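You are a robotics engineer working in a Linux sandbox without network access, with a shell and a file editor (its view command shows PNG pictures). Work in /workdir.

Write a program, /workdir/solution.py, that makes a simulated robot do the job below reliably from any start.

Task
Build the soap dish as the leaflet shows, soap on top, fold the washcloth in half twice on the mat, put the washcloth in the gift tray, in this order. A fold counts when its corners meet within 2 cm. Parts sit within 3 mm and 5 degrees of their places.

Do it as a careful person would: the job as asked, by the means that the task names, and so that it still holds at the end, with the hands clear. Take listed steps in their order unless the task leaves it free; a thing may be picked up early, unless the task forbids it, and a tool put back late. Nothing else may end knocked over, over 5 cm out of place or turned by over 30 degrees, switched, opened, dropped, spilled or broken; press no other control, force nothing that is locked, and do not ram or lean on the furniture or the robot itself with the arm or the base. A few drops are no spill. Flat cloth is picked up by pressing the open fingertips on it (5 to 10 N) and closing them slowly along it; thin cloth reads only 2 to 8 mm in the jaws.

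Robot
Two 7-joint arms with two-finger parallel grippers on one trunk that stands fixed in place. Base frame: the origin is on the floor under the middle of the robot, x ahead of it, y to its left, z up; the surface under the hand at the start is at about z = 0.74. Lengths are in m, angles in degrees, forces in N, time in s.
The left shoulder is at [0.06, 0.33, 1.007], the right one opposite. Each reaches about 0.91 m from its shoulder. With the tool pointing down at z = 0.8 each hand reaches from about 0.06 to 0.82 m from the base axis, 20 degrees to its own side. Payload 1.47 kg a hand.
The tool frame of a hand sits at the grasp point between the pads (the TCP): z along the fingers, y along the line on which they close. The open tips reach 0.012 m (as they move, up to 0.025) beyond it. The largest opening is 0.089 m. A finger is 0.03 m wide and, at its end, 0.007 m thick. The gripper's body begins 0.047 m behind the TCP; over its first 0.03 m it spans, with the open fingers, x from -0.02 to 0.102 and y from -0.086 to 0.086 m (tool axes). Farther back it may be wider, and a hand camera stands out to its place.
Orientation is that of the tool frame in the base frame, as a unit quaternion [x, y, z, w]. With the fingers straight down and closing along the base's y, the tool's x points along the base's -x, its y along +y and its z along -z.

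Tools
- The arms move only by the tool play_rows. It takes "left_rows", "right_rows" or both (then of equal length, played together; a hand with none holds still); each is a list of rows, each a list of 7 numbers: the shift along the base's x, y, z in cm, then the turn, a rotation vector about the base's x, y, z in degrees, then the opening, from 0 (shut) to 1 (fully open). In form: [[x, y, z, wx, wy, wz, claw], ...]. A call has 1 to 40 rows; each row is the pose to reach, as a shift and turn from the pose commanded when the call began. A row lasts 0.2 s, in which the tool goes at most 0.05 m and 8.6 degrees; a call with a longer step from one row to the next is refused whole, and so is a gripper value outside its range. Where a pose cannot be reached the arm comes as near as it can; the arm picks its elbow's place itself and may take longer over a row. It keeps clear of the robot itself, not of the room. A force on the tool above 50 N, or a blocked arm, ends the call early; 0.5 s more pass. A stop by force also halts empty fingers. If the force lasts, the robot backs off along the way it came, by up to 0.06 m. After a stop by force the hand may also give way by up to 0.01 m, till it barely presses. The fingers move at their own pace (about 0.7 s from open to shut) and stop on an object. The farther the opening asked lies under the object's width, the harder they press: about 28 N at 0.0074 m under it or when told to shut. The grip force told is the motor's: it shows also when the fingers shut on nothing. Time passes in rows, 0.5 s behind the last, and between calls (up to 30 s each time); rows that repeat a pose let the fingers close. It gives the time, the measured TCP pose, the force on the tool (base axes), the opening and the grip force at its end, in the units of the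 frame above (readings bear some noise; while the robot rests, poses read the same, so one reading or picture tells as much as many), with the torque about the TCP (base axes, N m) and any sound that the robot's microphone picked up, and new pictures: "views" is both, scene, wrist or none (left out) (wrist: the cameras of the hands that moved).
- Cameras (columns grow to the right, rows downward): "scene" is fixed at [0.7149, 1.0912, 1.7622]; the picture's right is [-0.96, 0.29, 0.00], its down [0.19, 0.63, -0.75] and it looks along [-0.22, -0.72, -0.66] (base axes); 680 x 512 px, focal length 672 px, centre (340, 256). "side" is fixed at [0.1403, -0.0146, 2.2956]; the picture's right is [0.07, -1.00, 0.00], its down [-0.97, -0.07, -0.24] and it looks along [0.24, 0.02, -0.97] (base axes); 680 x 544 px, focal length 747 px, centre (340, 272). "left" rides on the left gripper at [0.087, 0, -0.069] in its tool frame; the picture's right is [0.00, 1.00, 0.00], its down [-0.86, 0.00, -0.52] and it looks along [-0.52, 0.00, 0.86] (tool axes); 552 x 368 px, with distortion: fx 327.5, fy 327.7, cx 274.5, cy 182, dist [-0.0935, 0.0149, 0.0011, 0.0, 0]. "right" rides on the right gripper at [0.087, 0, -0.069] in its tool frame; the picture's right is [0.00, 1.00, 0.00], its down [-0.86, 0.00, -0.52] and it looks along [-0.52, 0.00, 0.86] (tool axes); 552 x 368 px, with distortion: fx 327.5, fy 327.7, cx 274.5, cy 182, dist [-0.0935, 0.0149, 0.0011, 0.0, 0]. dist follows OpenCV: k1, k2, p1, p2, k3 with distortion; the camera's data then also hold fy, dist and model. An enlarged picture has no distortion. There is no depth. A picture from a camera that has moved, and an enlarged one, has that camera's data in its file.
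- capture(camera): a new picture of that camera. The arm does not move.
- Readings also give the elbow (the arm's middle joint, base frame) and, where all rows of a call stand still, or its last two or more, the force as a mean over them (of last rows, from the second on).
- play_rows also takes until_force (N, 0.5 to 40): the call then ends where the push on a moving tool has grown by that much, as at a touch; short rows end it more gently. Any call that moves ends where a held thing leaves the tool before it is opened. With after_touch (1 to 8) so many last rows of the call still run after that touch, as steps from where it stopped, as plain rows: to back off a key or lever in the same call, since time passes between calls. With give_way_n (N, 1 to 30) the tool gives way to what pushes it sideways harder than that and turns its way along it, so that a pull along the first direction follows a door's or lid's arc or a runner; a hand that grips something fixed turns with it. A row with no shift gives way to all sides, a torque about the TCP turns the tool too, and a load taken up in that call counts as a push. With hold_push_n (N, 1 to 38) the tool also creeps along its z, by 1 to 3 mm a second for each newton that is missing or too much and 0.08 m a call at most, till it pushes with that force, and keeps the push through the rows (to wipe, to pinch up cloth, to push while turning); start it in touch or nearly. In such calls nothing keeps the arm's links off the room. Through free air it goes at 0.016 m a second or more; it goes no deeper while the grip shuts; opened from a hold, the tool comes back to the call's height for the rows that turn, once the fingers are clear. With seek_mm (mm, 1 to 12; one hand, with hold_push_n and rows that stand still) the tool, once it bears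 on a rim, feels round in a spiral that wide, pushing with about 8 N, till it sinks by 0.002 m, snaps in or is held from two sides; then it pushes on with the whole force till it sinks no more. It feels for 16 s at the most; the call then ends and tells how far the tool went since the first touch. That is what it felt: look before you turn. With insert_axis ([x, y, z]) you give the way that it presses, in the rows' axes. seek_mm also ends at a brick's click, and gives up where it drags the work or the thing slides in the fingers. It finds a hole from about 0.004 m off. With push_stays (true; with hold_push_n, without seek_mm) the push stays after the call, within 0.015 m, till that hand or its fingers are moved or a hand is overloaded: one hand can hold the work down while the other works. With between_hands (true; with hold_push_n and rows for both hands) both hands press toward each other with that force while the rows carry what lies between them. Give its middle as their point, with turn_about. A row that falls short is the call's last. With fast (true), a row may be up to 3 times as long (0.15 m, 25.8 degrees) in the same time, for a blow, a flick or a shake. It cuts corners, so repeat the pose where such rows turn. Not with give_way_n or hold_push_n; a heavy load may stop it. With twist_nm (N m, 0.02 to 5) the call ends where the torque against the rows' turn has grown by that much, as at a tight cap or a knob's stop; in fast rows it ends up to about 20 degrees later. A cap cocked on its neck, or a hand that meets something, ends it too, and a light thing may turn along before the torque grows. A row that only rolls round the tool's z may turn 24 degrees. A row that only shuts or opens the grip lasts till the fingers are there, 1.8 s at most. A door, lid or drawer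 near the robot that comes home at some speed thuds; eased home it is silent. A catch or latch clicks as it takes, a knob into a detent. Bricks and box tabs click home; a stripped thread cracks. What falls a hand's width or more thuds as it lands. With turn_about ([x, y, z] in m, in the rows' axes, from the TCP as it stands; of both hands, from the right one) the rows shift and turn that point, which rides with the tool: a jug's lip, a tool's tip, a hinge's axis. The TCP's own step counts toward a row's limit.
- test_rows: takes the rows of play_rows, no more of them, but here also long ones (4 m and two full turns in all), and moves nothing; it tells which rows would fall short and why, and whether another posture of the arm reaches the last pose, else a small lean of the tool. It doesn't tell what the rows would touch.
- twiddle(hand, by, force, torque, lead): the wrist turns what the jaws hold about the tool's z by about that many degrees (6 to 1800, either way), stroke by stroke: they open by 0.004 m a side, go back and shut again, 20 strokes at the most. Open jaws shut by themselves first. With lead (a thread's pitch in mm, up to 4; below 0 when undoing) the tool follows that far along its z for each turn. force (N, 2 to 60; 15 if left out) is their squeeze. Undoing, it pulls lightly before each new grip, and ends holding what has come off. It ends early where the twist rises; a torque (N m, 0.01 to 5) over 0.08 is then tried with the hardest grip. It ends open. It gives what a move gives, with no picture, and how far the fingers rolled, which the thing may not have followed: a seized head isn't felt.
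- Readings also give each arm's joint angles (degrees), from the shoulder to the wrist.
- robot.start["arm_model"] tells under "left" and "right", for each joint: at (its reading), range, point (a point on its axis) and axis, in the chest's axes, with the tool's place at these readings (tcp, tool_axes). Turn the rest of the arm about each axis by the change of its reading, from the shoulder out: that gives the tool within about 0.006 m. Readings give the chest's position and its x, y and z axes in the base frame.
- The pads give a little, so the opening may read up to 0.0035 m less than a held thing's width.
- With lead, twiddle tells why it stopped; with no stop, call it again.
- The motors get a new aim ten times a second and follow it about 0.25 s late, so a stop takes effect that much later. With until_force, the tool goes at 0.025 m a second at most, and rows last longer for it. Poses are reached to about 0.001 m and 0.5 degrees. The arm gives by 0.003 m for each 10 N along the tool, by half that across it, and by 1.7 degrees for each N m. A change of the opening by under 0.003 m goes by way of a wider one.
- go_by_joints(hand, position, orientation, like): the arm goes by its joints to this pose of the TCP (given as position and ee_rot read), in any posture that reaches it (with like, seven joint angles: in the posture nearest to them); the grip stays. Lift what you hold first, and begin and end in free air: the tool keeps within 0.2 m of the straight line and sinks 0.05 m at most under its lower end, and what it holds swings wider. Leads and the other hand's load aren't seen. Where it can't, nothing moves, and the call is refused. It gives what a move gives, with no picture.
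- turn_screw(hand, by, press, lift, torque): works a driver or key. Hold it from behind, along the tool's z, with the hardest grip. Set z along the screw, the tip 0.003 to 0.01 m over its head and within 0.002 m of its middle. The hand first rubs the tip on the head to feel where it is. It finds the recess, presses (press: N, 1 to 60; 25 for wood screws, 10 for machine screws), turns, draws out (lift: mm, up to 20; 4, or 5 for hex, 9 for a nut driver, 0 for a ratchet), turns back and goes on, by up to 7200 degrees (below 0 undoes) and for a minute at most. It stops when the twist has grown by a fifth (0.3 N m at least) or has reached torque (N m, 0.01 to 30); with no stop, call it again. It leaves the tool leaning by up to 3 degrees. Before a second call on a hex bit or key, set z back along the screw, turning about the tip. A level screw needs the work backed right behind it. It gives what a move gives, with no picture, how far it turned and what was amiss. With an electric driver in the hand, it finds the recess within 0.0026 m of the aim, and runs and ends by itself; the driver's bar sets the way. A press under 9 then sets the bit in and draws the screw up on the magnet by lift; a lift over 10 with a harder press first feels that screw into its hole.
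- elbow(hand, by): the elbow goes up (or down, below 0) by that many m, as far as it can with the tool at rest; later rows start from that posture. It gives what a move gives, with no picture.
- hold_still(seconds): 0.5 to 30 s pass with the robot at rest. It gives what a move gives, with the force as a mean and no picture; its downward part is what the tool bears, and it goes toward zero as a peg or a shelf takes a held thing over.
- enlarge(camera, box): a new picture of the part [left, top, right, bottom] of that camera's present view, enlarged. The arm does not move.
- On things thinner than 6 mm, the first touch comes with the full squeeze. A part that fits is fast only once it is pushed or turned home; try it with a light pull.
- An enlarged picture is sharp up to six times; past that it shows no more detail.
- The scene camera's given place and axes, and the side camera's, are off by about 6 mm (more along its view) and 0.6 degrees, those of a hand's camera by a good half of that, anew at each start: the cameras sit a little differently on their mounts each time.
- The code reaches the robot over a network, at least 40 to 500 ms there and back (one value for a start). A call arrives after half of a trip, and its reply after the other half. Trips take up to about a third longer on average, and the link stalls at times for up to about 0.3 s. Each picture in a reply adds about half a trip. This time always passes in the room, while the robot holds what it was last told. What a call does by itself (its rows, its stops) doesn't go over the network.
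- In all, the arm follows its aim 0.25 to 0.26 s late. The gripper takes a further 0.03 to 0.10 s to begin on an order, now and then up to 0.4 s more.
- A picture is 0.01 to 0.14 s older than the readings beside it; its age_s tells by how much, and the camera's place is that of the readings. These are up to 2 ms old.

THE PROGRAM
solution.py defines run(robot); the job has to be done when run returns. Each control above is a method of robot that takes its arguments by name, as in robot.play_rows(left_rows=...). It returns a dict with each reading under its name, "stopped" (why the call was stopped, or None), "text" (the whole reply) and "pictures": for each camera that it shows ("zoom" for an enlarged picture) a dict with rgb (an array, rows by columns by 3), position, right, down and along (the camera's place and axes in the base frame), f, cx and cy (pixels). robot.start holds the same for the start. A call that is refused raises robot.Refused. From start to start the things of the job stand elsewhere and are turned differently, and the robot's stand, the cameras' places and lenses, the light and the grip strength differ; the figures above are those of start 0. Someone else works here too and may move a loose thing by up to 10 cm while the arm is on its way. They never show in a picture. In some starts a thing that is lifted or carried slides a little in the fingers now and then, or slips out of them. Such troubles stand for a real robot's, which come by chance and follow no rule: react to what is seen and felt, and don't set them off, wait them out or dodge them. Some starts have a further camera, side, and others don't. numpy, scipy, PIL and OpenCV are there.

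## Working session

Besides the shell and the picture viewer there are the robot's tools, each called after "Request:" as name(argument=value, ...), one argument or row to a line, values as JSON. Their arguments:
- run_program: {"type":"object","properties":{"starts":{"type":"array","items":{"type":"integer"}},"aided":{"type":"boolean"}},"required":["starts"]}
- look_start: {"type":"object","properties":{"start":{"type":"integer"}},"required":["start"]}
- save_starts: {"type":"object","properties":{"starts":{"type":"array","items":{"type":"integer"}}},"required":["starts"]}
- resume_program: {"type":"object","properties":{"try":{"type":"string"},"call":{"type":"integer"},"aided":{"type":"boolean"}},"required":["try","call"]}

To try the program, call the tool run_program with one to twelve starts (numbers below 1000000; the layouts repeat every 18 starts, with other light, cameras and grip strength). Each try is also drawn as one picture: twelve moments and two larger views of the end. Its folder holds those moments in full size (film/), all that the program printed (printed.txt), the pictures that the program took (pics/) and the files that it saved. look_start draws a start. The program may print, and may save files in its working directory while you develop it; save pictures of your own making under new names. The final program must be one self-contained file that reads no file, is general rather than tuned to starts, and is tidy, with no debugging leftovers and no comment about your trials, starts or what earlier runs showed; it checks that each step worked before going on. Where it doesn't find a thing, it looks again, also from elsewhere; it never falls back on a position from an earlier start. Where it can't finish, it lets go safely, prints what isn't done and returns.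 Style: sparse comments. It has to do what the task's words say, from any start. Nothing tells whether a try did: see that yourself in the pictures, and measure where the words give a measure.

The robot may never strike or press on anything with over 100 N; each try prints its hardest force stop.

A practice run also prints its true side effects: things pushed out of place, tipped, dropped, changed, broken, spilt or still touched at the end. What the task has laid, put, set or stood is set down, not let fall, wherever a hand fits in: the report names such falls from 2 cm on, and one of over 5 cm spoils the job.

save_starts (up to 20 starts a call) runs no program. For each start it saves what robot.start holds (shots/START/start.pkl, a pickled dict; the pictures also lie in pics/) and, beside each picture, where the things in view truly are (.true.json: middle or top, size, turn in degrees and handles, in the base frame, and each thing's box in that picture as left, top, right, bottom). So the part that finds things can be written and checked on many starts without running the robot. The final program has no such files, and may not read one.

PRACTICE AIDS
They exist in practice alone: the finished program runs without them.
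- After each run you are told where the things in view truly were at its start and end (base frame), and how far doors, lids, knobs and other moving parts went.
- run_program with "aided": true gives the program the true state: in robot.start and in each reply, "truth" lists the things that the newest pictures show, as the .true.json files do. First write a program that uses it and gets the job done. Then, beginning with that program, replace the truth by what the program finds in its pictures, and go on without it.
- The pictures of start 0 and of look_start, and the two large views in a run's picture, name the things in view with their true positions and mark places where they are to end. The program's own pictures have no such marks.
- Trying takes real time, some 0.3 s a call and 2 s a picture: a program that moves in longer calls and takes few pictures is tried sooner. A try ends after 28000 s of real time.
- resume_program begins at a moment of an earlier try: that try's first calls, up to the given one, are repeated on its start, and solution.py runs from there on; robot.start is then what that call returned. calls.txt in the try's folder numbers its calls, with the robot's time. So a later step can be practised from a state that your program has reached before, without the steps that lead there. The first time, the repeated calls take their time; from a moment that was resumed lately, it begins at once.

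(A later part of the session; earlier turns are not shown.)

```bash
cd /workdir; cat src/60_cloth* exp/dev.py exp/c1.py exp/c6.py; cat w/t24.py w/cl.sh w/ed.py
```

```text
# ---------------------------------------------------------------- folding the washcloth

MAX_CLOTH_STEPS = 24
# For no, one and two folds: the outline's height, the camera's, and the bounds of the sides along and across the first fold's way.
SHAPES = ((0.745, 0.5, (0.276, 0.315), (0.276, 0.315)),
          (0.749, 0.42, (0.136, 0.162), (0.28, 0.318)),
          (0.756, 0.32, (0.134, 0.168), (0.132, 0.178)))


class ClothFolder(ClothSpreader):
    def __init__(self, robot):
        super().__init__(robot)
        self.folds = 0
        self.fold_yaw = 0
        self.fold_side = 1
        self.misses = 0

    def corners_of(self, outline):
        """Near left, near right, far right and far left, as seen toward the first fold, if the cloth has its due shape."""
        box = outline.box()
        turn = wrap(box.yaw - self.fold_yaw, 90)
        size = box.size if abs(wrap(box.yaw - self.fold_yaw - turn, 180)) < 45 else box.size[::-1]
        box = replace(box, yaw=self.fold_yaw + turn)
        corners = [outline.nearest(box.point(*xy), 0.04) for xy in np.roll(rectangle(size), -1, 0)]
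        if not all(corners):
            return None
        sides = [dist(corners[i - 1].p, corners[i].p) for i in range(4)]
        note("sides", self.folds, np.round(sides, 3), outline.area / np.prod(size))  # DEV
        if not all(low < side < high for side, (low, high) in zip(sides, SHAPES[self.folds][2:] * 2)) or outline.area < 0.8 * np.prod(size):
            return None
        self.fold_yaw = box.yaw
        return corners

    def flip(self, corner, goal, side):
        """How to take the two layers near that corner, carry them over to the goal and leave them there."""
        way, length = unit((goal - corner)[:2]), dist(goal, corner)
        start = corner[:2] - side * (0.037, 0.03, 0.044)[self.misses % 3] * perp(way)
        yaw, end = bearing(way) + 90 * side, length - 0.018

        def pose(u, height, width=0.0):
            return tip_pose(start + way * u, 0.754 + height, yaw, way * np.interp(u, [0.03, 0.08, 0.2], [0, 10, -35]), width)

        arc = [pose(u, min(0.8 * math.sqrt(u * (length - u)), 0.9 * (end - u) + 0.012)) for u in np.linspace(0.03, end, 14)]
        away = [pose(end + u, up, width) for u, up, width in ((0.008, 0.014, 0.012), (0.018, 0.015, 0.016), (0.043, 0.024, 0.016), (0.048, 0.07, 0.016))]
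        return self.scoop_at(start, -way, yaw, 0.023, 0.007, draw=0.01), arc, away

    def flipping_hand(self, corner, goal, side):
        scoop, arc, away = self.flip(corner, goal, side)
        poses = scoop.extremes + arc[1::2] + away[2:]
        return min((hand for hand in HANDS if self.able(hand, poses)), key=lambda hand: max(stretch(hand, p) for p in poses), default=None)

    def stack_scoops(self, corner, yaw, side):
        """The right hand's ways to take all four layers beside that corner."""
        out = heading(yaw + 180)
        edge = corner[:2] + side * (0.02, 0.016, 0.024)[self.misses % 3] * perp(out)
        scoops = [self.scoop_at(edge, out, yaw + turn, 0.033, 0.0135, push=0.011, last_slope=-10) for turn in (-90 * side, 90 * side)]
        return [scoop for scoop in scoops if self.able("right", scoop.extremes)]

    def folding_place(self):
        """Where the once folded cloth is to lie, its x pointing to the fold, and to which side it is then folded."""
        cells = np.array(list(itertools.product(np.linspace(-1, 1, 7) * CLOTH / 4, np.linspace(-1, 1, 14) * CLOTH / 2, [0])))
        ways = []
        for yaw, x, y in itertools.product((0, -15, 15, -30, 30), np.arange(-0.13, 0.09, 0.01), np.arange(-0.02, 0.35, 0.01)):
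            place = Spot(self.mat.point(x, y), yaw)
            points = place.p + cells @ place.frame[1].T
            swept = np.r_[points, points - at(0.05 * heading(yaw), 0)]
            if self.tray.outside(swept, TRAY).min() > 0.015 and on_table(self.mat, points, 0.01).all():
                off = ramp(self.mat.outside(points, MAT), -0.025, 0.012)
                ways += [(off.mean() + 2 * off[side * cells[:, 1] > 0].mean() + abs(yaw) / 600 + 0.2 * math.hypot(x + 0.06, y)
                          - 0.002 * side, place, side) for side in (1, -1)]
        for cost, place, side in sorted(ways, key=lambda way: way[0]):
            hands = self.abreast(place, CLOTH / 4, 0.75, CLOTH / 2 - 0.02)
            start, goal = (place.point(0.006 - CLOTH / 4, end * (CLOTH / 2 + 0.004)) for end in (-side, side))
            if (all(pose and not any(pose.lean) for pose in hands.values()) and self.flipping_hand(start, goal, side)
                    and self.stack_scoops(goal, place.yaw, side)):
                note("place", place, side, cost)  # DEV
                return place, side
        raise Failed("there is no room to fold the washcloth")

    def first_fold(self, square):
        """Lifts the cloth by the middles of its side edges and lays the two hanging halves down together."""
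        place, self.fold_side = self.folding_place()
        ends = {"left": (square[0], square[3]), "right": (square[1], square[2])}

        def poses():
            found = {}
            for hand, (near, far) in ends.items():
                along = unit(far.p - near.p)[:2]
                middle = (near.p + far.p)[:2] / 2 - SIDE[hand] * 0.02 * perp(along) - 0.002 * along
                found[hand] = self.pinch_pose(hand, middle, bearing(along) - 90 * SIDE[hand])
            if not all(found.values()):
                raise OutOfPlace("the washcloth's edges are out of reach")
            return found

        reply = self.travel({hand: pose.raised(0.16) for hand, pose in poses().items()}, views="wrist")
        for hand in HANDS:
            view = self.view(hand, reply)
            ends[hand] = [self.corner_near(view, corner) for corner in ends[hand]]
        self.pinch(poses())
        self.folds, self.fold_yaw, self.cloth_at = 1, place.yaw, place.p
        half, end = dist(*(self.pose(hand).p for hand in HANDS)) / 2, CLOTH / 4 - 0.005
        self.draw_both({hand: self.aim[hand].level(0.916) for hand in HANDS}, *[self.abreast(place, end - 0.2, 0.891, half)] * 3, step=0.02)
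        self.draw_both(*(self.abreast(place, end - back, z, half) for back, z in ((0.12, 0.849), (0.01, 0.755), (0, 0.75))), step=0.015)
        self.grip({hand: 0.03 for hand in HANDS})
        self.move_all({hand: [self.aim[hand].raised(0.06)] for hand in HANDS})

    def second_fold(self, corners):
        """Turns one end over onto the other; a short drag on the layer below takes up the inner layer's slack."""
        side = self.fold_side
        goal, corner = corners[:2][::side]
        middle = np.mean([c.p for c in corners], 0)[:2] + unit(goal.p - corner.p)[:2] * CLOTH / 4
        hand = self.flipping_hand(corner.p, goal.p, side)
        if not hand or self.mat.outside(middle, MAT) > max(self.mat.outside(self.folding_place()[0].point(0, side * CLOTH / 4), MAT), -0.08) + 0.03:
            raise OutOfPlace("the washcloth lies badly for the second fold")
        corner = self.corner_near(self.look_from(hand, self.flip(corner.p, goal.p, side)[0].lookout), corner)
        scoop, arc, away = self.flip(corner.p, goal.p, side)
        self.take_edges({hand: scoop}, 0.012)
        if not 0.0035 < self.opening(hand) < 0.0072:
            raise Failed("the fingers did not take both layers flat")
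        self.folds, self.cloth_at = 2, middle
        self.draw({hand: arc[:9]}, step=0.025)
        self.draw({hand: arc[9:]}, step=0.02)
        self.lower(hand, self.aim[hand].raised(-0.02), 3, 0.003)
        self.move(hand, self.aim[hand].shifted(at(-0.008 * scoop.out, 0)), step=0.003, hold_push_n=3, insert_axis=[0, 0, -1])
        self.move(hand, *away, step=0.012)

    def laying(self, scoop):
        """The way into the big compartment, along one of its diagonals; gives the poses and where the held edge then faces."""
        ways = []
        for out in (heading(self.tray.yaw + 90 * k) for k in range(4)):
            aside, yaw = -self.fold_side * perp(out), scoop.yaw + bearing(out) - bearing(scoop.out)
            end, along = self.tray.point(BIG_BAY)[:2] + 0.038 * out + 0.056 * aside, unit(out + 0.85 * aside)
            path = [within_reach("right", tip_pose(end + along * u, z, yaw, -out * lean))
                    for u, z, lean in ((-0.2, 0.99, 10), (-0.19, 0.935, 10), (-0.14, 0.875, 10), (-0.02, 0.778, 0), (0, 0.762, 0))]
            if all(pose and self.feasible("right", pose) for pose in path):
                turn = abs(wrist_turn("right", path[0]) - wrist_turn("right", scoop.skim[0]))
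                ways.append((turn / 30 + sum(np.linalg.norm(pose.lean) for pose in path) / 5, path, out))
        return min(ways, key=lambda way: way[0], default=None)

    def lay_in_tray(self, corners):
        hand, corner = "right", corners[self.fold_side < 0]
        self.locate_tray()

        def plan():
            plans = [(self.laying(scoop), scoop) for scoop in self.stack_scoops(corner.p, self.fold_yaw, self.fold_side)]
            if not any(way for way, _ in plans):
                raise OutOfPlace("the folded washcloth is out of reach")
            return next((scoop, *way[1:]) for way, scoop in plans if way)

        corner = self.corner_near(self.look_from(hand, within_reach(hand, plan()[0].lookout)), corner)
        scoop, path, out = plan()
        self.take_edges({hand: scoop}, 0.025)
        if not 0.0078 < self.opening(hand) < 0.012:
            raise Failed("the fingers did not take all four layers flat")
        hold, inward = scoop.edge[:2] - scoop.out * scoop.depth, unit(self.cloth_at[:2] - corner.p[:2])
        self.draw({hand: [within_reach(hand, tip_pose(hold + inward * u, z, scoop.yaw, -10 * scoop.out))
                          for u, z in ((0.005, 0.79), (0.04, 0.86), (0.07, 0.95), (0.07, 0.99))]}, step=0.025)
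        self.fold_yaw, self.cloth_at = bearing(-out), self.tray.point(BIG_BAY)
        self.draw({hand: path[:1] * 3}, step=0.03)
        self.draw({hand: path[1:]}, step=0.015)
        self.move(hand, *[path[-1].shifted(at(out * u, up), width=width) for u, up, width
                          in ((0.006, 0, 0.02), (0.014, 0.004, 0.03), (0.03, 0.018, 0.03), (0.04, 0.07, 0.03))], step=0.012)

    def cloth_step(self):
        """Does the next thing that the cloth needs; tells whether it is finished."""
        outline = self.look_at_cloth(*SHAPES[self.folds][:2])
        corners = self.corners_of(outline)
        dev_state(self, corners)  # DEV
        in_tray = corners and all(Spot(self.tray.point(BIG_BAY), self.tray.yaw).outside(c.p, (0.2, 0.2)) < 0.006 for c in corners)
        try:
            if not corners:
                raise OutOfPlace("the washcloth does not have its due shape")
            if self.folds == 0:
                self.first_fold(corners)
            elif self.folds == 1:
                self.second_fold(corners)
            elif not in_tray:
                self.lay_in_tray(corners)
            else:
                return True
        except OutOfPlace as why:
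            note("REOPEN", self.folds, why)  # DEV
            self.folds = self.fold_yaw = 0
            self.open_further(outline)
        return False

    def fold_cloth(self):
        for _ in range(MAX_CLOTH_STEPS):
            try:
                if self.cloth_step():
                    return
                self.misses = 0
            except Failed as trouble:
                note("TROUBLE", trouble)  # DEV
                self.misses += 1
                self.free_hands()
        raise Failed("the washcloth does not come out right")
import time, pickle
T0=time.time(); _log=open('log.txt','a'); JOB=[None]; TRUTH={}
def _f(x):
    if isinstance(x,Spot): return f"<{x.p[0]*1000:.1f},{x.p[1]*1000:.1f},{x.p[2]*1000:.1f} y{x.yaw:.1f} s{x.score:.2f}>"
    if isinstance(x,Pose): return f"P<{x.p[0]*1000:.1f},{x.p[1]*1000:.1f},{x.p[2]*1000:.1f} y{x.yaw:.1f} l{x.lean[0]:.1f},{x.lean[1]:.1f}>"
    if isinstance(x,(list,tuple)): return '['+' '.join(map(_f,x))+']'
    if isinstance(x,dict): return '{'+' '.join(f'{k}:{_f(v)}' for k,v in x.items())+'}'
    if isinstance(x,np.ndarray): return _f(x.tolist())
    if isinstance(x,(float,np.floating)): return f'{x:.4g}'
    return str(x)
NC=[0]
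def note(*a):
    j=JOB[0]
    _log.write(f"#{NC[0]} t{j.last['time_s'] if j else 0:.0f} "+' '.join(map(_f,a))+'\n'); _log.flush()
_call=Arms.call
def _dcall(self,name,**k):
    JOB[0]=self; r=_call(self,name,**k); NC[0]+=1
    if r.get('pictures'):
        pickle.dump({k:v for k,v in r.items() if k!='pictures'}|{'mount':dict(getattr(self,'mount',{})),'cast':dict(getattr(self,'cast',{}))},open(f'r{NC[0]:03d}.pkl','wb'))
        for t in r.get('truth',[]): TRUTH[t['name']]=t
    if r.get('stopped') and 'as much as was asked' not in r['stopped']: note('STOP',r['stopped'])
    if r.get('sound') or 'thud' in r['text'] or 'heard' in r['text']: note('SOUND',[l for l in r['text'].split('\n') if 'thud' in l or 'heard' in l or 'sound' in l])
    return r
Arms.call=_dcall
def save_state(j,name='state.pkl'):
    pickle.dump({k:(vars(v) if isinstance(v,Spot) else v) for k,v in vars(j).items() if k in('mount','cast','mat','tray','dish')},open(name,'wb'))
def load_state(j,name):
    for k,v in pickle.load(open(name,'rb')).items(): setattr(j,k,Spot(**v) if k in('mat','tray','dish') else v)
def layers():
    return np.array(TRUTH['washcloth']['own_corners'])
def cloth_truth():
    t=TRUTH.get('washcloth')
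    if not t: return ''
    c=np.array(t['own_corners']); d=lambda i,j: int(round(1000*dist(c[i],c[j])))
    return f"\n   TRUE {np.round(c*1000).astype(int).tolist()} open {t['lies_open']} top {t['top_z']} d01 {d(0,1)} d23 {d(2,3)} d02 {d(0,2)} d13 {d(1,3)} d03 {d(0,3)} d12 {d(1,2)}"
KEYS=('mount','cast','mat','tray','dish','folds','fold_yaw','fold_side','cloth_at','filled','covered')
def keep(j,name):
    pickle.dump({k:(vars(v) if isinstance(v,Spot) else v) for k,v in vars(j).items() if k in KEYS},open(name,'wb'))
def dev_state(j,corners):
    keep(j,f'state{NC[0]}.pkl')
    s=''
    if 'washcloth' in TRUTH:
        c=layers(); o=np.argsort(c[:,2]); e=heading(j.fold_yaw); f=perp(e)*j.fold_side
        if j.folds==1:
            o=np.argsort(c[:,:2]@f); P=[sorted(p,key=lambda i:c[i,2]) for p in (o[:2],o[2:])]
            s='top-bottom '+' '.join(f"({(c[b,:2]-c[a,:2])@e*1000:.0f},{(c[b,:2]-c[a,:2])@f*1000:.0f})" for a,b in P)
        if j.folds==2:
            q=c[o,:2]-c[o[0],:2]
            s=f"order {o.tolist()} along {np.round(q@f*1000).astype(int).tolist()} across {np.round(q@e*1000).astype(int).tolist()} z {np.round(c[o,2]*1000-740).astype(int).tolist()} xy {max(dist(a,b) for a in c for b in c)*1000:.0f} xyz {max(np.linalg.norm(a-b) for a in c for b in c)*1000:.0f}"
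    note('STATE',j.folds,bool(corners),s)
def guarded(f):
    try: f()
    except Failed as e: note('FAILED',e)
    except Exception:
        import traceback; note('CRASH',traceback.format_exc())
def run(robot):
    j=ClothFolder(robot)
    def f():
        j.build_dish(); note('DISH DONE'); keep(j,'state.pkl'); j.fold_cloth(); note('ALL DONE')
    guarded(f)
def variant():
    L=open('/workdir/w/queue.txt').read().strip().split('\n'); open('/workdir/w/queue.txt','w').write('\n'.join(L[1:]))
    note('==',L[0]); return eval(L[0])
ORDER=[]
def yz(j,h):
    P=j.pose(h); return np.round((layers()[ORDER]-P.p)@P.axes*1000).astype(int).tolist()
def from_below(tip,out,span,lean,yaw,pitch=0):
    return astride(tip-at(out*math.cos(math.radians(lean)),-math.sin(math.radians(lean)))*span,out,span,-lean,yaw,pitch)
SHAPES=SHAPES[:2]+((0.756,0.32,(0.11,0.19),(0.11,0.19)),)
def run(robot):
    j=ClothFolder(robot); JOB[0]=j; V=variant(); load_state(j,'/workdir/runs/'+V['st']+'.pkl')
    for t in robot.start['truth']: TRUTH[t['name']]=t
    ORDER[:]=np.argsort(layers()[:,2]); side=j.fold_side; h='right'; ex=j.mat.p[0]-0.215
    def look():
        o=j.look_at_cloth(*SHAPES[2][:2]); c=j.corners_of(o); dev_state(j,c); return c
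    def push(c,more):
        t=V.get('at',.5); a,b=(c[3],c[2])[::side]; far=(a.p*(1-t)+b.p*t)[:2]; near=c[side<0].p[:2]; out=heading(180); w=V.get('w',.08)
        start=grip_pose(Spot(at(far-heading(j.fold_yaw+180)*0.026,0.743),0),j.fold_yaw+180,V.get('pp',0),0,w); start=start.shifted(start.axes[:,2]*(0.025-tip_length(w))); need=near[0]-ex+V.get('over',0.03)
        j.travel({h:start.raised(0.06)}); j.move(h,start.raised(0.012),step=0.02); j.lower(h,start.raised(-0.006),3,0.003)
        a=j.aim[h].raised(V.get('up',.001)); note('push from',a,start,need)
        yaw=180+V.get('turn',0)*side
        end=a.shifted(at(out*(need+more),0),yaw=yaw,lean=tuple(heading(yaw)*V.get('pp',0)))
        j.move(h,a,end,end,step=0.008,views='wrist'); note('pushed',j.force(h),(ex-layers()[ORDER][:,0])*1000)
        j.move(h,end.shifted([0.015,0,0.002]),end.shifted([0.025,0,0.06]),step=0.02)
        j.cloth_at=j.cloth_at[:2]+at(out*need,0)[:2]
    def grasp(c):
        k=c[side<0]; out=heading(180+j.fold_yaw); L=V.get('lean',45); yaw=j.fold_yaw-90*side
        edge=k.p[:2]+side*perp(out)*V.get('inset',0.022); note('overhang',ex-edge[0],(ex-layers()[ORDER][:,0])*1000)
        def P(u,z,span): return from_below(at(edge+out*u,TABLE_Z+z),out,span,L,yaw,V.get('pitch',0))
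        dp=V.get('deep',0.012)
        j.travel({h:P(0.03,0.06,0.085)},views='wrist'); note('pre',j.last[h+'_joint angles'],j.last[h+'_elbow'])
        j.move(h,P(0.03,-0.005,0.085),P(0.012,-0.025,0.085),P(0.012,-0.025,0.085),step=0.015); j.settle(h,P(0.012,-0.025,0.085),0.001,2)
        j.move(h,P(-dp,-dp-0.009,0.085),P(-dp,-dp-0.009,0.085),step=0.006,views='wrist'); note('under',j.force(h),yz(j,h))
        top=V.get('top',0.008)
        j.move(h,P(-dp-0.002,-0.005,0.08),P(-dp-0.008,top,0.06),step=0.005,views='wrist'); note('risen',j.force(h),yz(j,h))
        j.move(h,*[P(-dp-0.008,top,w) for w in (0.05,0.04,0.032,0.024,0.016,0.009,0.002,0,0)],views='wrist'); note('shut',j.opening(h),j.force(h),yz(j,h))
        hold=edge-out*0.025; inward=unit(j.cloth_at[:2]-k.p[:2])
        j.draw({h:[tip_pose(hold+inward*u,z,yaw,-out*l) for u,z,l in((0.005,0.785,L),(0.04,0.86,25),(0.07,0.95,10),(0.07,0.99,10))]},step=0.025,views='wrist'); note('lift',j.opening(h),yz(j,h))
        _,path,o2=j.laying(Scoop(at(edge,0.74),out,yaw,0,0)); j.fold_yaw,j.cloth_at=bearing(-o2),j.tray.point(BIG_BAY)
        path[-2:]=[tip_pose((q.p+0.025*q.axes[:,2])[:2],(q.p+0.025*q.axes[:,2])[2],q.yaw,-o2*V.get('lay',0)) for q in path[-2:]]
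        j.draw({h:path[:1]*3},step=0.03); j.draw({h:path[1:]},step=0.015,views='wrist'); note('laid',j.force(h),yz(j,h))
        j.move(h,*[path[-1].shifted(at(o2*u,up),width=w) for u,up,w in((0.006,0,0.02),(0.014,0.004,0.03),(0.03,0.018,0.03),(0.04,0.07,0.03))],step=0.012)
        look(); note('bay',Spot(j.tray.point(BIG_BAY),bearing(o2)).local(j.cloth_at)*1000)
    def probe():
        p=Pose(np.array([ex-0.03,-0.15,0.752]),90,width=0.0); j.travel({h:p}); j.lower(h,p.shifted([0.04,0,0]),3,0.003); note('table edge',(j.pose(h).p[0]-j.mat.p[0])*1000,j.force(h)); j.move(h,p,p.raised(0.1))
    def f():
        for _ in range(3):
            c=look(); note('overhang',ex-c[side<0].p[0],j.fold_yaw)
            if ex-c[side<0].p[0]>V.get('over',.03)-.008: break
            push(c,V.get('more',.035))
            if V.get('only'): return look()
        grasp(c)
        if V.get('probe'): probe()
    guarded(f)
"""offline check of folding_place / laying for all layouts"""
exec(open('/workdir/w/lib.py').read())
import time
class R: pass
def job(s):
    r=R(); r.start=start(s); j=ClothFolder(r); T=things(s)
    m=T['mat'][0]; j.mat=Spot(np.array(m['top']),wrap(m['yaw'],90))
    i=T['gift tray inside'][0]; y=wrap(i['yaw']+90)
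    j.tray=Spot(at(np.array(i['top'][:2])-BIG_BAY*heading(y),.764),y); j.dish=dish_in(j.tray)
    if 'soap dish' in T: assert dist(j.dish.p,T['soap dish'][0]['centre'])<.02
    return j,T
if __name__=='__main__':
  for s in range(18):
    j,T=job(s); t0=time.time()
    print(s,'mat',np.round(j.mat.p[:2],2),round(j.mat.yaw),'tray',np.round(j.tray.p[:2]-j.mat.p[:2],2),round(j.tray.yaw),'lane',round(j.lane()-j.mat.p[1],2),end=' ')
    try: place,side=j.folding_place()
    except Failed as e: print(e); continue
    j.fold_side=side
    st,goal=(place.point(0.006 - CLOTH / 4, end * (CLOTH / 2 + 0.004)) for end in (-side, side))
    q=np.array([place.point(a*CLOTH/4,b*CLOTH/2*side) for a in (-1,1) for b in (0,1)]); q2=np.array([place.point(a*CLOTH/4,-CLOTH/2*side) for a in (-1,1)])
    L=[(sc.yaw,j.laying(sc)) for sc in j.stack_scoops(goal,place.yaw,side)]
    print('place',np.round(place.p[:2]-j.mat.p[:2],2),place.yaw,side,'off',np.round(j.mat.outside(np.r_[q,q2],MAT)*1000).astype(int),j.flipping_hand(st,goal,side),[(y,l and (round(l[0],1),round(wrap(bearing(l[2]))))) for y,l in L],round(time.time()-t0,1))
#!/bin/bash
# cloth log digest: cl.sh RUN...
for r in "$@"; do echo "== $r"; sed -n '/DISH DONE/,$p' /workdir/runs/$r/log.txt | grep -E "STATE|TROUBLE|REOPEN|FAILED|CRASH|STOP|DONE|SOUND|short|draw |File|Error" | cut -c1-${W:-170}; done
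def sub(p,*pairs):
    p='/workdir/src/'+p if '/' not in p else p
    s=open(p).read()
    for a,b in pairs:
        assert s.count(a)==1,(p,a,s.count(a)); s=s.replace(a,b)
    open(p,'w').write(s)
def cut(p,a,b,new):
    p='/workdir/src/'+p if '/' not in p else p
    s=open(p).read(); i=s.index(a); j=s.index(b,i) if b else len(s); open(p,'w').write(s[:i]+new+s[j:])
```

```bash
cd /workdir; cat src/50_dish*
```

```text
# ---------------------------------------------------------------- the soap dish

CARRY_Z = 0.781
MAX_TROUBLES = 4
PITCHES = (0, -8, 8, -16, 16, -22, 22, -30, -38)
SLAT_GRIP, TIPPED_GRIP, SOAP_GRIP = 0.0085, 0.007, 0.02


def grip_pose(spot, yaw, pitch, depth, width=None):
    """Fingertips that deep under the spot, pitched in their own plane."""
    pose = Pose(spot.p - UP * (depth - 0.011 * abs(math.sin(math.radians(pitch)))), yaw, tuple(heading(yaw) * pitch), width)
    return pose.shifted(-0.025 * pose.axes[:, 2])


def held_ends(size):
    """The edges of a held box that the hand's camera sees: near top, near foot, far top."""
    edges = rim(rectangle(grown(size, -0.0003)), -0.0003, 0.001)
    near, far = (edges[(edges[:, 3] * side > 0.5) & (np.abs(edges[:, 1]) < size[1] / 2 - 0.002)] for side in (-1, 1))
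    return near, near * [1, 1, 1, -1, 1, 1] - [0, 0, size[2] - 0.0006, 0, 0, 0], far


@dataclass
class Load:
    """A box in the fingers: the middle of its top face and its axes, in the tool's frame."""
    size: tuple
    p: np.ndarray
    axes: np.ndarray

    @staticmethod
    def taken(size, spot, pose):
        p = (spot.p - pose.p) @ pose.axes
        return Load(size, p * [1, 0, 1], pose.axes.T @ Spot(spot.p, pose.yaw).frame[1])

    def frame(self, pose):
        return pose.p + pose.axes @ self.p, pose.axes @ self.axes

    def spot(self, pose):
        p, axes = self.frame(pose)
        return Spot(p, bearing(axes[:, 0]))

    def pose_at(self, spot, roll=0):
        axes = spot.frame[1] @ Rotation.from_euler("x", roll, degrees=True).as_matrix() @ self.axes.T
        return Pose.of(spot.p - axes @ self.p, Rotation.from_matrix(axes))

    def slid(self, x=0.0, y=0.0, z=0.0, pitch=0.0):
        return Load(self.size, self.p + self.axes @ [x, y, z], self.axes @ Rotation.from_euler("y", pitch, degrees=True).as_matrix())

    def seen(self, view, pose, xs, zs, pitches, ends=3):
        """The likeliest of these slides in the fingers, going by the box's ends in the picture."""
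        slides = np.array(list(itertools.product(xs, zs, pitches)))
        merit = -0.06 * np.linalg.norm(slides / [0.001, 0.001, 1.0], axis=1)
        turns = Rotation.from_euler("y", slides[:, 2:], degrees=True).as_matrix()
        origin, axes = self.frame(pose)
        for edge in held_ends(self.size)[:ends]:
            points = origin + (np.einsum("nij,mj->nmi", turns, edge[:, :3]) + slides[:, None, [0, 0, 1]] * [1, 0, 1]) @ axes.T
            pixels = view.project(points)
            below, above = (view.sample(view.log, pixels + [0, step]) for step in (1, -1))
            merit += np.sqrt(np.minimum(np.linalg.norm(np.median(below - above, axis=1), axis=-1) / 0.3, 2))
        x, z, pitch = slides[merit.argmax()]
        note("held", ends, round(x * 1000, 1), round(z * 1000, 1), pitch, round(merit.max(), 2), "prior", self.p * 1000)  # DEV
        return self.slid(x, 0, z, pitch), merit.max()

    def as_taken(self, view, pose):
        load, merit = self.seen(view, pose, np.linspace(-0.005, 0.005, 41), (0, 0.001, 0.002, 0.003), range(-5, 6))
        return load if merit > 2.2 else None

    def sunk(self, view, pose):
        return self.seen(view, pose, (0,), (0, -0.003, -0.0045, -0.006, -0.0075), (0,), ends=2)[0]


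class DishBuilder(Workplace):
    def __init__(self, robot):
        super().__init__(robot)
        self.dish = None
        self.filled = set()
        self.covered = self.doubtful = False
        self.held = {}
        self.slats = []
        self.cloth_points = np.zeros((0, 2))

    def pocket(self, k):
        return Spot(self.dish.point(POCKETS[k], 0, SLAT[2] - POCKET_DEPTH), self.dish.yaw + 90)

    def soap_place(self):
        return Spot(self.dish.point(0, 0, SLAT[2] - POCKET_DEPTH + SOAP[2]), self.dish.yaw)

    def floor_under(self, xy):
        if self.tray.outside(xy, TRAY) < 0:
            return self.dish.p[2] - DISH[2]
        return float(np.interp(self.mat.outside(xy, MAT), [-0.02, 0.02], [MAT_Z, TABLE_Z]))

    def refit_dish(self, view, span=0.004, hidden_by=()):
        boxes = [(self.pocket(k), SLAT) for k in self.filled]
        tops = [rim(rectangle(SLAT[1::-1], (POCKETS[k], 0)), SLAT[2] - POCKET_DEPTH, 0.004) for k in self.filled]
        shape = in_sight(view, np.concatenate([in_sight(view, DISH_RIM, self.dish, boxes), *tops]), self.dish, hidden_by)
        dish = refine(view, shape, self.dish, span, span * 400, 1e-5)
        note("dish", dish)  # DEV
        if dish.score < (0.3 if dist(dish.p, self.dish.p) < 0.002 else 0.45):
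            self.doubtful = True
            raise Failed("the dish is not where it was")
        self.dish = dish

    def slat_in(self, view, k):
        """Whether a slat lies in that pocket, as far as the picture shows."""
        pocket = self.pocket(k)
        slat, _ = fit_spot([view], SLAT_RIM, pocket, reaches=(3, 2))
        top, *gaps = np.median(view.sample(view.log[..., 1], view.project(
            [[pocket.point(x, y) for x in np.linspace(-0.04, 0.04, 21)] for y in (0, -0.011, 0.011)])), axis=1)
        gap = min(gaps)
        off = max(dist(slat.point(x), pocket.point(x)) for x in (-0.044, 0.044))
        note("slat_in", k, round(slat.score, 2), round(off * 1000, 1), round(float(top - gap), 2))  # DEV
        return slat.score > 0.55 and off < 0.002 and top > gap + 0.12

    def inspect_dish(self):
        """Looks from both ends of the dish, so that a slat that sits too high shows."""
        seen = []
        for end in (0.08, -0.08):
            view = self.look("right", self.dish.p, 0.27, aside=end * heading(self.dish.yaw))
            self.refit_dish(view, 0.015)
            seen.append({k for k in range(len(POCKETS)) if self.slat_in(view, k)})
        self.filled = seen[0] & seen[1]

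    def locate_dish(self, views=()):
        self.locate_tray(views)
        self.doubtful = False
        guess = dish_in(self.tray)
        if self.dish:
            self.dish = replace(guess, p=at(guess.p, self.dish.p[2]), yaw=self.dish.yaw + wrap(guess.yaw - self.dish.yaw, 180))
            if not self.covered:
                self.inspect_dish()
        else:
            self.dish = self.calibrate("right", self.round_views("right", guess, 0.865), DISH_RIM, guess, 0.008, 0.022)
            if not self.dish:
                raise Failed("the dish is not in its compartment")

    def note_slats(self, view):
        """Replaces what was known of the slats and the cloth by what this view shows."""
        found = find_slats(view, self.mat, self.tray, self.mat.p, (0.3, 0.62), 0.0025)
        ends = [np.array([s.point(0.05), s.point(-0.05)]) for s in self.slats]
        self.slats = [s for s, e in zip(self.slats, ends) if not view.sees(e, 12).all()]
        for slat in found:
            same = [s for s in self.slats if s.outside(slat.p, SLAT) < 0.008]
            if all(slat.score > s.score for s in same):
                self.slats = [s for s in self.slats if all(s is not q for q in same)] + [slat]
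        plan = Plan(view, self.mat.p, (0.4, 0.62), 0.755, 0.005)
        old = self.cloth_points[~view.sees(np.c_[self.cloth_points, np.full(len(self.cloth_points), plan.z)])]
        self.cloth_points = np.r_[old, plan.points[(plan.green > 0.5) & (plan.points[..., 0] > self.mat.p[0] - 0.2)][:, :2]]

    def locate_slats(self):
        self.slats = []
        for hand, offset in (("left", (-0.02, 0.33)), ("right", (-0.02, -0.05)), ("left", (-0.08, 0.15)), ("left", (0.1, 0.42)), ("right", (0, -0.35))):
            self.note_slats(self.look(hand, self.mat.point(*offset), 0.48))
            if sum(s.score > 0.75 for s in self.slats) >= len(POCKETS) - len(self.filled):
                break
        note("slats", self.slats)  # DEV

    def grips(self, hand, spot, depth, pitch):
        poses = (grip_pose(spot, spot.yaw + flip, pitch, depth) for flip in (0, 180))
        return [p for p in poses if self.feasible(hand, p) and self.feasible(hand, p.level(CRUISE))]

    def least_pitch(self, hand, spot, depth):
        return next((abs(pitch) for pitch in PITCHES if self.grips(hand, spot, depth, pitch)), 99)

    def plan_carry(self, hand, spot, target, depth, most=99):
        """Poses to take a thing up and to set it down, with the same pitch of the hand and the least turning."""
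        for pitch in (pitch for pitch in PITCHES if abs(pitch) <= most):
            pairs = list(itertools.product(self.grips(hand, spot, depth, pitch), self.grips(hand, target, depth, pitch)))
            if pairs:
                return min(pairs, key=lambda pair: abs(wrist_turn(hand, pair[0]) - wrist_turn(hand, pair[1]))
                           + 0.3 * sum(abs(wrist_turn(hand, p) - 180) for p in pair))
        return None

    def sight(self, hand, slat, grasp, depth):
        """Hovers over a slat until it lies where the hand expects it; gives its place, the grasp and the view."""
        pitch = float(np.dot(grasp.lean, heading(grasp.yaw)))
        for _ in range(4):
            view = self.look_from(hand, grasp.raised(0.065, width=0.07))
            found = self.find_slat(view, slat)
            note("sight", slat, found)  # DEV
            if not found:
                break
            steady = dist(found.p, slat.p) < 0.015 and abs(wrap(found.yaw - slat.yaw, 180)) < 12
            slat = found
            grasp = grip_pose(slat, grasp.yaw + wrap(slat.yaw - grasp.yaw, 180), pitch, depth)
            if not self.feasible(hand, grasp):
                break
            if steady:
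                return replace(slat, yaw=grasp.yaw), grasp, view
        raise Failed("a slat is not where it was")

    def take(self, hand, spot, size, grasp, width, leeway=0.003):
        self.move(hand, grasp.raised(0.035, width=width), grasp.raised(0.02))
        if self.lower(hand, grasp, step=0.005) and self.pose(hand).p[2] > grasp.p[2] + leeway:
            raise Failed("something is in the fingers' way")
        self.settle(hand, grasp.level(max(grasp.p[2], self.pose(hand).p[2] - 0.001)), 0.001, 2)
        self.move(hand, *[replace(self.aim[hand], width=w) for w in (size[1] + 0.008, size[1] + 0.002, size[1] - 0.004, 0, 0)], views="wrist")
        note("took", self.opening(hand))  # DEV
        if abs(self.opening(hand) - size[1] + 0.0005) > leeway:
            raise Failed("the grip missed")
        return Load.taken(size, spot, self.pose(hand))

    def holds(self, hand, load):
        self.held[hand] = load
        if self.opening(hand) < load.size[1] - 0.004:
            del self.held[hand]
            self.doubtful = self.doubtful or self.tray.outside(self.pose(hand).p, TRAY) < 0.06
            raise Failed("a part slipped out of the fingers")

    def carry(self, hand, load, goal, **options):
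        """Carries the load low over the table to that pose."""
        self.raise_elbow(hand)
        now = self.aim[hand]
        way = np.linspace(now.p[:2], goal.p[:2], 30)
        over_cloth = len(self.cloth_points) and np.linalg.norm(way[:, None] - self.cloth_points, axis=-1).min() < 0.045
        below = now.p[2] - load.frame(now)[0][2] + load.size[2]
        z = max(below + (0.803 if over_cloth else CARRY_Z), goal.p[2])
        for path, more in (([now.level(z, width=None), goal.level(z)], {"step": 0.035}), ([goal, goal], {"step": 0.01, **options})):
            reply = self.move(hand, *path, **more)
            self.holds(hand, load)
            if reply["stopped"] or not self.arrived(hand, path[-1], 0.015):
                note("carry", reply["stopped"], self.pose(hand), path[-1], self.last[hand + "_joint angles"])  # DEV
                raise Failed("the arm was held up while carrying")
        return reply

    def release(self, hand, load):
        self.held.pop(hand, None)
        self.grip({hand: load.size[1] + 0.0055}, rows=2)
        self.move(hand, self.aim[hand].raised(0.05), step=0.015)

    def set_down(self, hand, load, spot):
        goal = load.pose_at(spot)
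        self.carry(hand, load, goal.raised(0.012))
        self.lower(hand, goal.raised(-0.006), 5, 0.003)
        self.release(hand, load)

    def free_spots(self):
        """Places for a slat on the mat, clear of other things, the handiest first."""
        for x, y, yaw in itertools.product((-0.11, -0.06, 0, 0.05), (0, 0.05, 0.1, -0.05, 0.13, -0.1), (90, 45, 135, 0)):
            spot = Spot(self.mat.point(x, y, SLAT[2]), yaw, size=SLAT)
            line = np.array([spot.point(t) for t in np.linspace(-0.044, 0.044, 7)])
            if (self.tray.outside(line, TRAY).min() > 0.045 and all(s.outside(line, SLAT).min() > 0.04 for s in self.slats)
                    and (spot.outside(self.cloth_points, SLAT) > 0.04).all()):
                yield spot

    def find_slat(self, view, near):
        """The slat nearest to that place, upright or tipped on its side."""
        found = [s for s in find_slats(view, self.mat, self.tray, near.p, 0.1, 0.0015) if dist(s.p, near.p) < 0.05]
        if not found:
            return None
        rough = min(found, key=lambda s: dist(s.p, near.p) - 0.03 * s.score)
        floor = self.floor_under(rough.p)
        upright, tipped = (replace(refine(view, shape, replace(rough, p=at(rough.p, floor + size[2])), 0.007, 6, 0.0003), size=size)
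                           for shape, size in ((SLAT_RIM, SLAT), (TIPPED_RIM, TIPPED_SLAT)))
        note("upright/tipped", rough, upright, tipped)  # DEV
        slat = tipped if tipped.score > upright.score + 0.05 else upright
        return slat if slat.score > 0.4 else None

    def take_slat(self, hand, slat, grasp):
        pads = np.array([slat.point(x + slat.local(grasp.p)[0], y * slat.size[1]) for x in (-0.015, 0, 0.015) for y in (-0.5, 0.5)])
        room = min([s.outside(pads, SLAT).min() for s in self.slats] + [abs(self.tray.outside(pads, TRAY)).min()])
        load = self.take(hand, slat, slat.size, grasp, slat.size[1] + float(np.clip(room - 0.007, 0.007, 0.024)))
        load = load.as_taken(self.view(hand, self.last), self.pose(hand))
        if not load:
            raise Failed("a slat lies badly in the fingers")
        return load

    def uncover(self, hand, slat, grasp, view):
        """Draws a slat out by its bare end if the cloth is in the fingers' way; gives its new place."""
        xs = np.arange(-0.044, 0.045, 0.004)
        cloth = view.sample(view.green, view.project([[slat.point(x, y, -0.004) for x in xs] for y in np.linspace(-0.018, 0.018, 7)])) > 0.5
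        if not (cloth[3].any() or cloth[:, np.abs(xs) < 0.021].any()):
            return None
        bare, way = max((0.004 * cloth.any(0)[::-way].argmax(), way) for way in (1, -1))
        note("uncover", bare, way)  # DEV
        out = at(heading(slat.yaw) * way, 0)
        load = self.take(hand, slat, slat.size, grasp.shifted(out * min(0.064 - bare, 0.048)), slat.size[1] + 0.012)
        self.move(hand, self.aim[hand].raised(0.002), self.aim[hand].shifted(out * (0.105 - bare) + UP * 0.002), step=0.012)
        self.release(hand, load)
        return replace(slat, p=slat.p + out * (0.105 - bare))

    def stand_up(self, hand, slat, grasp):
        """Passes a tipped slat by its ends to the other hand, which is at a right angle; gives that hand's load."""
        grasp = grasp.shifted(at(heading(grasp.yaw) * -0.022, 0))
        load = self.take_slat(hand, slat, grasp)
        taker, middle = other(hand), Spot(np.array([0.5, np.clip(self.mat.p[1], -0.1, 0.05), 0.808]), 180)
        self.carry(hand, load, load.pose_at(middle))
        self.move(hand, load.pose_at(middle, SIDE[hand] * 45), step=0.02)
        self.holds(hand, load)
        top, axes = load.frame(self.pose(hand))
        centre = top - axes[:, 2] * TIPPED_SLAT[2] / 2
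        axes = axes @ Rotation.from_euler("x", -SIDE[hand] * 90, degrees=True).as_matrix()
        passed = Load.taken(SLAT, Spot(np.zeros(3), 180), grip_pose(Spot(np.array([-0.023, 0, 0]), 180), 180, 0, SLAT_GRIP))
        tool = axes @ passed.axes.T
        meet = replace(Pose.of(centre + axes[:, 2] * SLAT[2] / 2 - tool @ passed.p, Rotation.from_matrix(tool)), width=0.03)
        self.travel_all({taker: meet.shifted(-0.06 * tool[:, 2])})
        if self.lower(taker, meet):
            raise Failed("the hands met badly")
        self.settle(taker, meet, 0.0007, 2)
        self.move(taker, *[replace(self.aim[taker], width=w) for w in (0.02, 0.014, 0.008, 0, 0)])
        self.holds(taker, passed)
        self.held.pop(hand)
        self.grip({hand: 0.03}, rows=2)
        self.move(hand, self.aim[hand].shifted(-0.07 * self.aim[hand].axes[:, 2]), step=0.015)
        self.travel_all({hand: self.parking(hand)})
        self.move(taker, passed.pose_at(middle), step=0.02)
        return taker, passed

    def pass_on(self, hand, load, pocket):
        """Sets the slat down where the right hand can take it on to its pocket."""
        for spot in self.free_spots():
            if self.plan_carry("right", spot, pocket, SLAT_GRIP, self.least_pitch("right", pocket, SLAT_GRIP)):
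                ways = [way for way in (spot, replace(spot, yaw=spot.yaw + 180)) if self.feasible(hand, load.pose_at(way))]
                if ways:
                    self.set_down(hand, load, min(ways, key=lambda way: abs(wrist_turn(hand, load.pose_at(way)) - 180)))
                    return spot
        raise Failed("there is no room to pass a slat on")

    def fetch(self, slat, pocket):
        """Gets the slat into the right hand, by way of the mat where need be; gives the load and its heading."""
        for _ in range(6):
            plan = slat.size == SLAT and self.plan_carry("right", slat, pocket, SLAT_GRIP, self.least_pitch("right", pocket, SLAT_GRIP))
            depth = SLAT_GRIP if slat.size == SLAT else TIPPED_GRIP
            hand = "right" if plan else min(HANDS, key=lambda h: self.least_pitch(h, slat, depth) + dist(slat.p, SHOULDER[h]))
            grasps = plan or self.plan_carry(hand, slat, slat, depth)
            if not grasps:
                raise Failed("a slat is out of reach")
            size, (slat, grasp, view) = slat.size, self.sight(hand, slat, grasps[0], depth)
            drawn = self.uncover(hand, slat, grasp, view)
            if drawn or slat.size != size:
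                slat = drawn or slat
                continue
            if plan:
                return self.take_slat(hand, slat, grasp), plan[1].yaw
            hand, load = (hand, self.take_slat(hand, slat, grasp)) if size == SLAT else self.stand_up(hand, slat, grasp)
            slat = self.pass_on(hand, load, pocket)
        raise Failed("a slat does not get to the right hand")

    def insert(self, hand, goal):
        """Lowers the slat; where it bears on the rim, rubs it round lightly. Tells whether it is home."""
        for gap in (0.006, 0.004):
            self.close_in(hand, goal.raised(POCKET_DEPTH + gap))
        self.lower(hand, self.aim[hand].raised(-POCKET_DEPTH - 0.008), 4, 0.0015)
        note("touch", np.round((self.pose(hand).p - goal.p) * 1000, 1), self.force(hand))  # DEV
        for radius in (0.0014, 0.0026):
            if not 0.0028 < self.pose(hand).p[2] - goal.p[2] < POCKET_DEPTH + 0.005:
                break
            start, turns = self.aim[hand], np.sqrt(np.linspace(0.02, 1, 24))
            spiral = [start.shifted(at(heading(720 * t) * radius * t, 0)) for t in turns]
            self.move(hand, *spiral, start, start, hold_push_n=2.5, insert_axis=[0, 0, -1])
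            note("rub", np.round((self.pose(hand).p - goal.p) * 1000, 1), self.force(hand))  # DEV
        return self.pose(hand).p[2] - goal.p[2] < 0.0056

    def seat(self, k, taken, yaw):
        hand, load = "right", taken

        def place():
            return replace(self.pocket(k), yaw=yaw + wrap(self.pocket(k).yaw - yaw, 180))

        for _ in range(2):
            view = self.view(hand, self.carry(hand, load, load.pose_at(place()).raised(POCKET_DEPTH + 0.01), views="wrist"))
            load = taken.sunk(view, self.pose(hand))
            self.refit_dish(view, hidden_by=[(load.spot(self.pose(hand)), load.size)])
            home = self.insert(hand, load.pose_at(place()))
            self.holds(hand, load)
            if home:
                break
        else:
            self.doubtful = True
            raise Failed("a slat does not go into its pocket")
        self.release(hand, load)
        aside = at(heading(self.dish.yaw) * -0.06 * np.sign(POCKETS[k]), 0.035)
        self.filled.add(k)
        view = self.view(hand, self.move(hand, *[self.aim[hand].shifted(aside, width=0.07)] * 2, views="wrist"))
        self.refit_dish(view)
        if not self.slat_in(view, k):
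            self.doubtful = True
            raise Failed("a slat does not sit in its pocket")

    def clear_stray(self):
        """Takes a slat that lies loose in the tray back to the mat."""
        hand, seated = "right", [self.pocket(k) for k in self.filled]
        stray = max((find_stray(self.look(hand, self.tray.point(x), 0.3), self.tray, seated) for x in (DISH_BAY, BIG_BAY)), key=lambda s: s.score)
        note("stray", stray)  # DEV
        if stray.score < 0.85:
            return
        views = [self.look(hand, stray.p, 0.22, aside=aside * perp(heading(stray.yaw))) for aside in (0.04, -0.04)]
        stray = measure_stray(views, stray)
        note("stray", stray, stray.size)  # DEV
        grasps = self.plan_carry(hand, stray, stray, TIPPED_GRIP)
        if grasps:
            self.doubtful = True
            self.travel({hand: grasps[0].raised(0.065, width=0.03)})
            self.take(hand, stray, stray.size, grasps[0], stray.size[1] + 0.009, leeway=0.006)
            load = Load.taken(SLAT if self.opening(hand) < 0.0145 else TIPPED_SLAT, stray, self.pose(hand))
            self.pass_on(hand, load, self.pocket(0))

    def add_slat(self):
        missing = [k for k in range(len(POCKETS)) if k not in self.filled]
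        k = max(missing, key=lambda k: self.pocket(k).p @ unit(self.dish.p - SHOULDER["left"]))
        if not self.slats:
            self.locate_slats()
            if len(self.slats) < len(missing):
                self.clear_stray()
                if self.doubtful:
                    return
        if not self.slats:
            self.doubtful = True
            raise Failed("a slat is nowhere to be seen")
        likely = sorted(self.slats, key=lambda s: -s.score)[:len(missing)]
        slat = min(likely, key=lambda s: dist(s.p, self.dish.p) - min(s.score, 0.9) + (s.outside(self.cloth_points, SLAT) < 0.005).any())
        self.slats = [s for s in self.slats if s is not slat]
        self.seat(k, *self.fetch(slat, self.pocket(k)))

    def soap_error(self):
        """The soap on the slats, and how far it lies from its place, where 1 is too far."""
        view = self.look("right", self.dish.p, 0.24)
        soap = find_soap(view, self.dish.p, 0.11, self.soap_place().p[2])
        if not soap or self.dish.outside(soap.p, DISH) > 0:
            return None, None
        self.refit_dish(view, 0.01, [(soap, SOAP)])
        note("soap", soap, self.dish.local(soap.p) * 1000, wrap(soap.yaw - self.dish.yaw, 180))  # DEV
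        return soap, max(dist(soap.p, self.dish.p) / 0.0018, abs(wrap(soap.yaw - self.dish.yaw, 180)) / 3)

    def locate_soap(self):
        for target in (self.tray.point(BIG_BAY), self.tray.p, *(self.mat.point(x, y) for y in (-0.4, -0.2, 0) for x in (-0.1, 0.1))):
            for _ in range(3):
                soap = find_soap(self.look("right", target, 0.25), target, 0.15, self.floor_under(target) + SOAP[2])
                if not soap:
                    break
                if dist(soap.p, target) < 0.025:
                    return soap
                target = soap.p
        raise Failed("the soap is nowhere to be seen")

    def add_soap(self, soap):
        hand, plan = "right", self.plan_carry("right", soap, self.soap_place(), SOAP_GRIP)
        if not plan:
            raise Failed("the soap is out of reach")
        self.travel({hand: plan[0].raised(0.065, width=0.072)})
        load = self.take(hand, soap, SOAP, plan[0], 0.072)

        def goal():
            return load.pose_at(replace(self.soap_place(), yaw=plan[1].yaw + wrap(self.dish.yaw - plan[1].yaw, 180)))

        view = self.view(hand, self.carry(hand, load, goal().raised(0.012), views="wrist"))
        self.refit_dish(view, hidden_by=[(load.spot(self.pose(hand)), load.size)])
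        for gap in (0.008, 0.006):
            self.close_in(hand, goal().raised(gap))
        self.lower(hand, self.aim[hand].raised(-0.011), 4, 0.002)
        self.held.pop(hand)
        self.grip({hand: 0.06}, rows=2)
        self.move(hand, self.aim[hand].raised(0.003, width=0.07), self.aim[hand].raised(0.06, width=0.07), step=0.02)

    def put_back(self, hand):
        """Sets what the hand holds down in a safe place."""
        load = self.held[hand]
        if load.size == SOAP:
            self.set_down(hand, load, Spot(at(self.tray.point(BIG_BAY), self.floor_under(self.tray.p) + SOAP[2]), self.aim[hand].yaw))
        else:
            self.pass_on(hand, load, self.pocket(0))

    def let_go(self, hand):
        """Frees the hand without dropping anything, and takes it up."""
        try:
            if hand in self.held:
                self.put_back(hand)
        except Failed:
            if self.held.pop(hand, None):
                self.doubtful = True
                self.lower(hand, self.aim[hand].level(0.765), 5)
        self.grip({hand: max(self.width[hand], min(self.opening(hand) + 0.008, MAX_OPEN))})
        self.move(hand, self.aim[hand].level(max(self.aim[hand].p[2], CRUISE)))

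    def build_step(self):
        """Does the next thing that the dish needs; tells whether it is finished."""
        if self.doubtful:
            self.locate_dish()
            self.slats = []
        if len(self.filled) < len(POCKETS):
            self.add_slat()
            return False
        if not self.covered:
            self.inspect_dish()
            self.covered = len(self.filled) == len(POCKETS)
            if self.covered:
                self.add_soap(self.locate_soap())
            return False
        soap, error = self.soap_error()
        if not soap:
            self.covered = False
        elif error > 1:
            self.add_soap(soap)
        return bool(soap and error <= 1)

    def build_dish(self):
        views = self.locate_mat()
        self.calibrate_left(views["left"])
        self.locate_dish(views["left"] + views["right"])
        troubles = 0
        for _ in range(24):
            try:
                if self.build_step():
                    return
            except Failed as trouble:
                note("TROUBLE", trouble)  # DEV
                for hand in HANDS:
                    self.let_go(hand)
                self.slats, troubles = [], troubles + 1
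                if troubles > MAX_TROUBLES:
                    raise
        raise Failed("the dish does not come out right")
```

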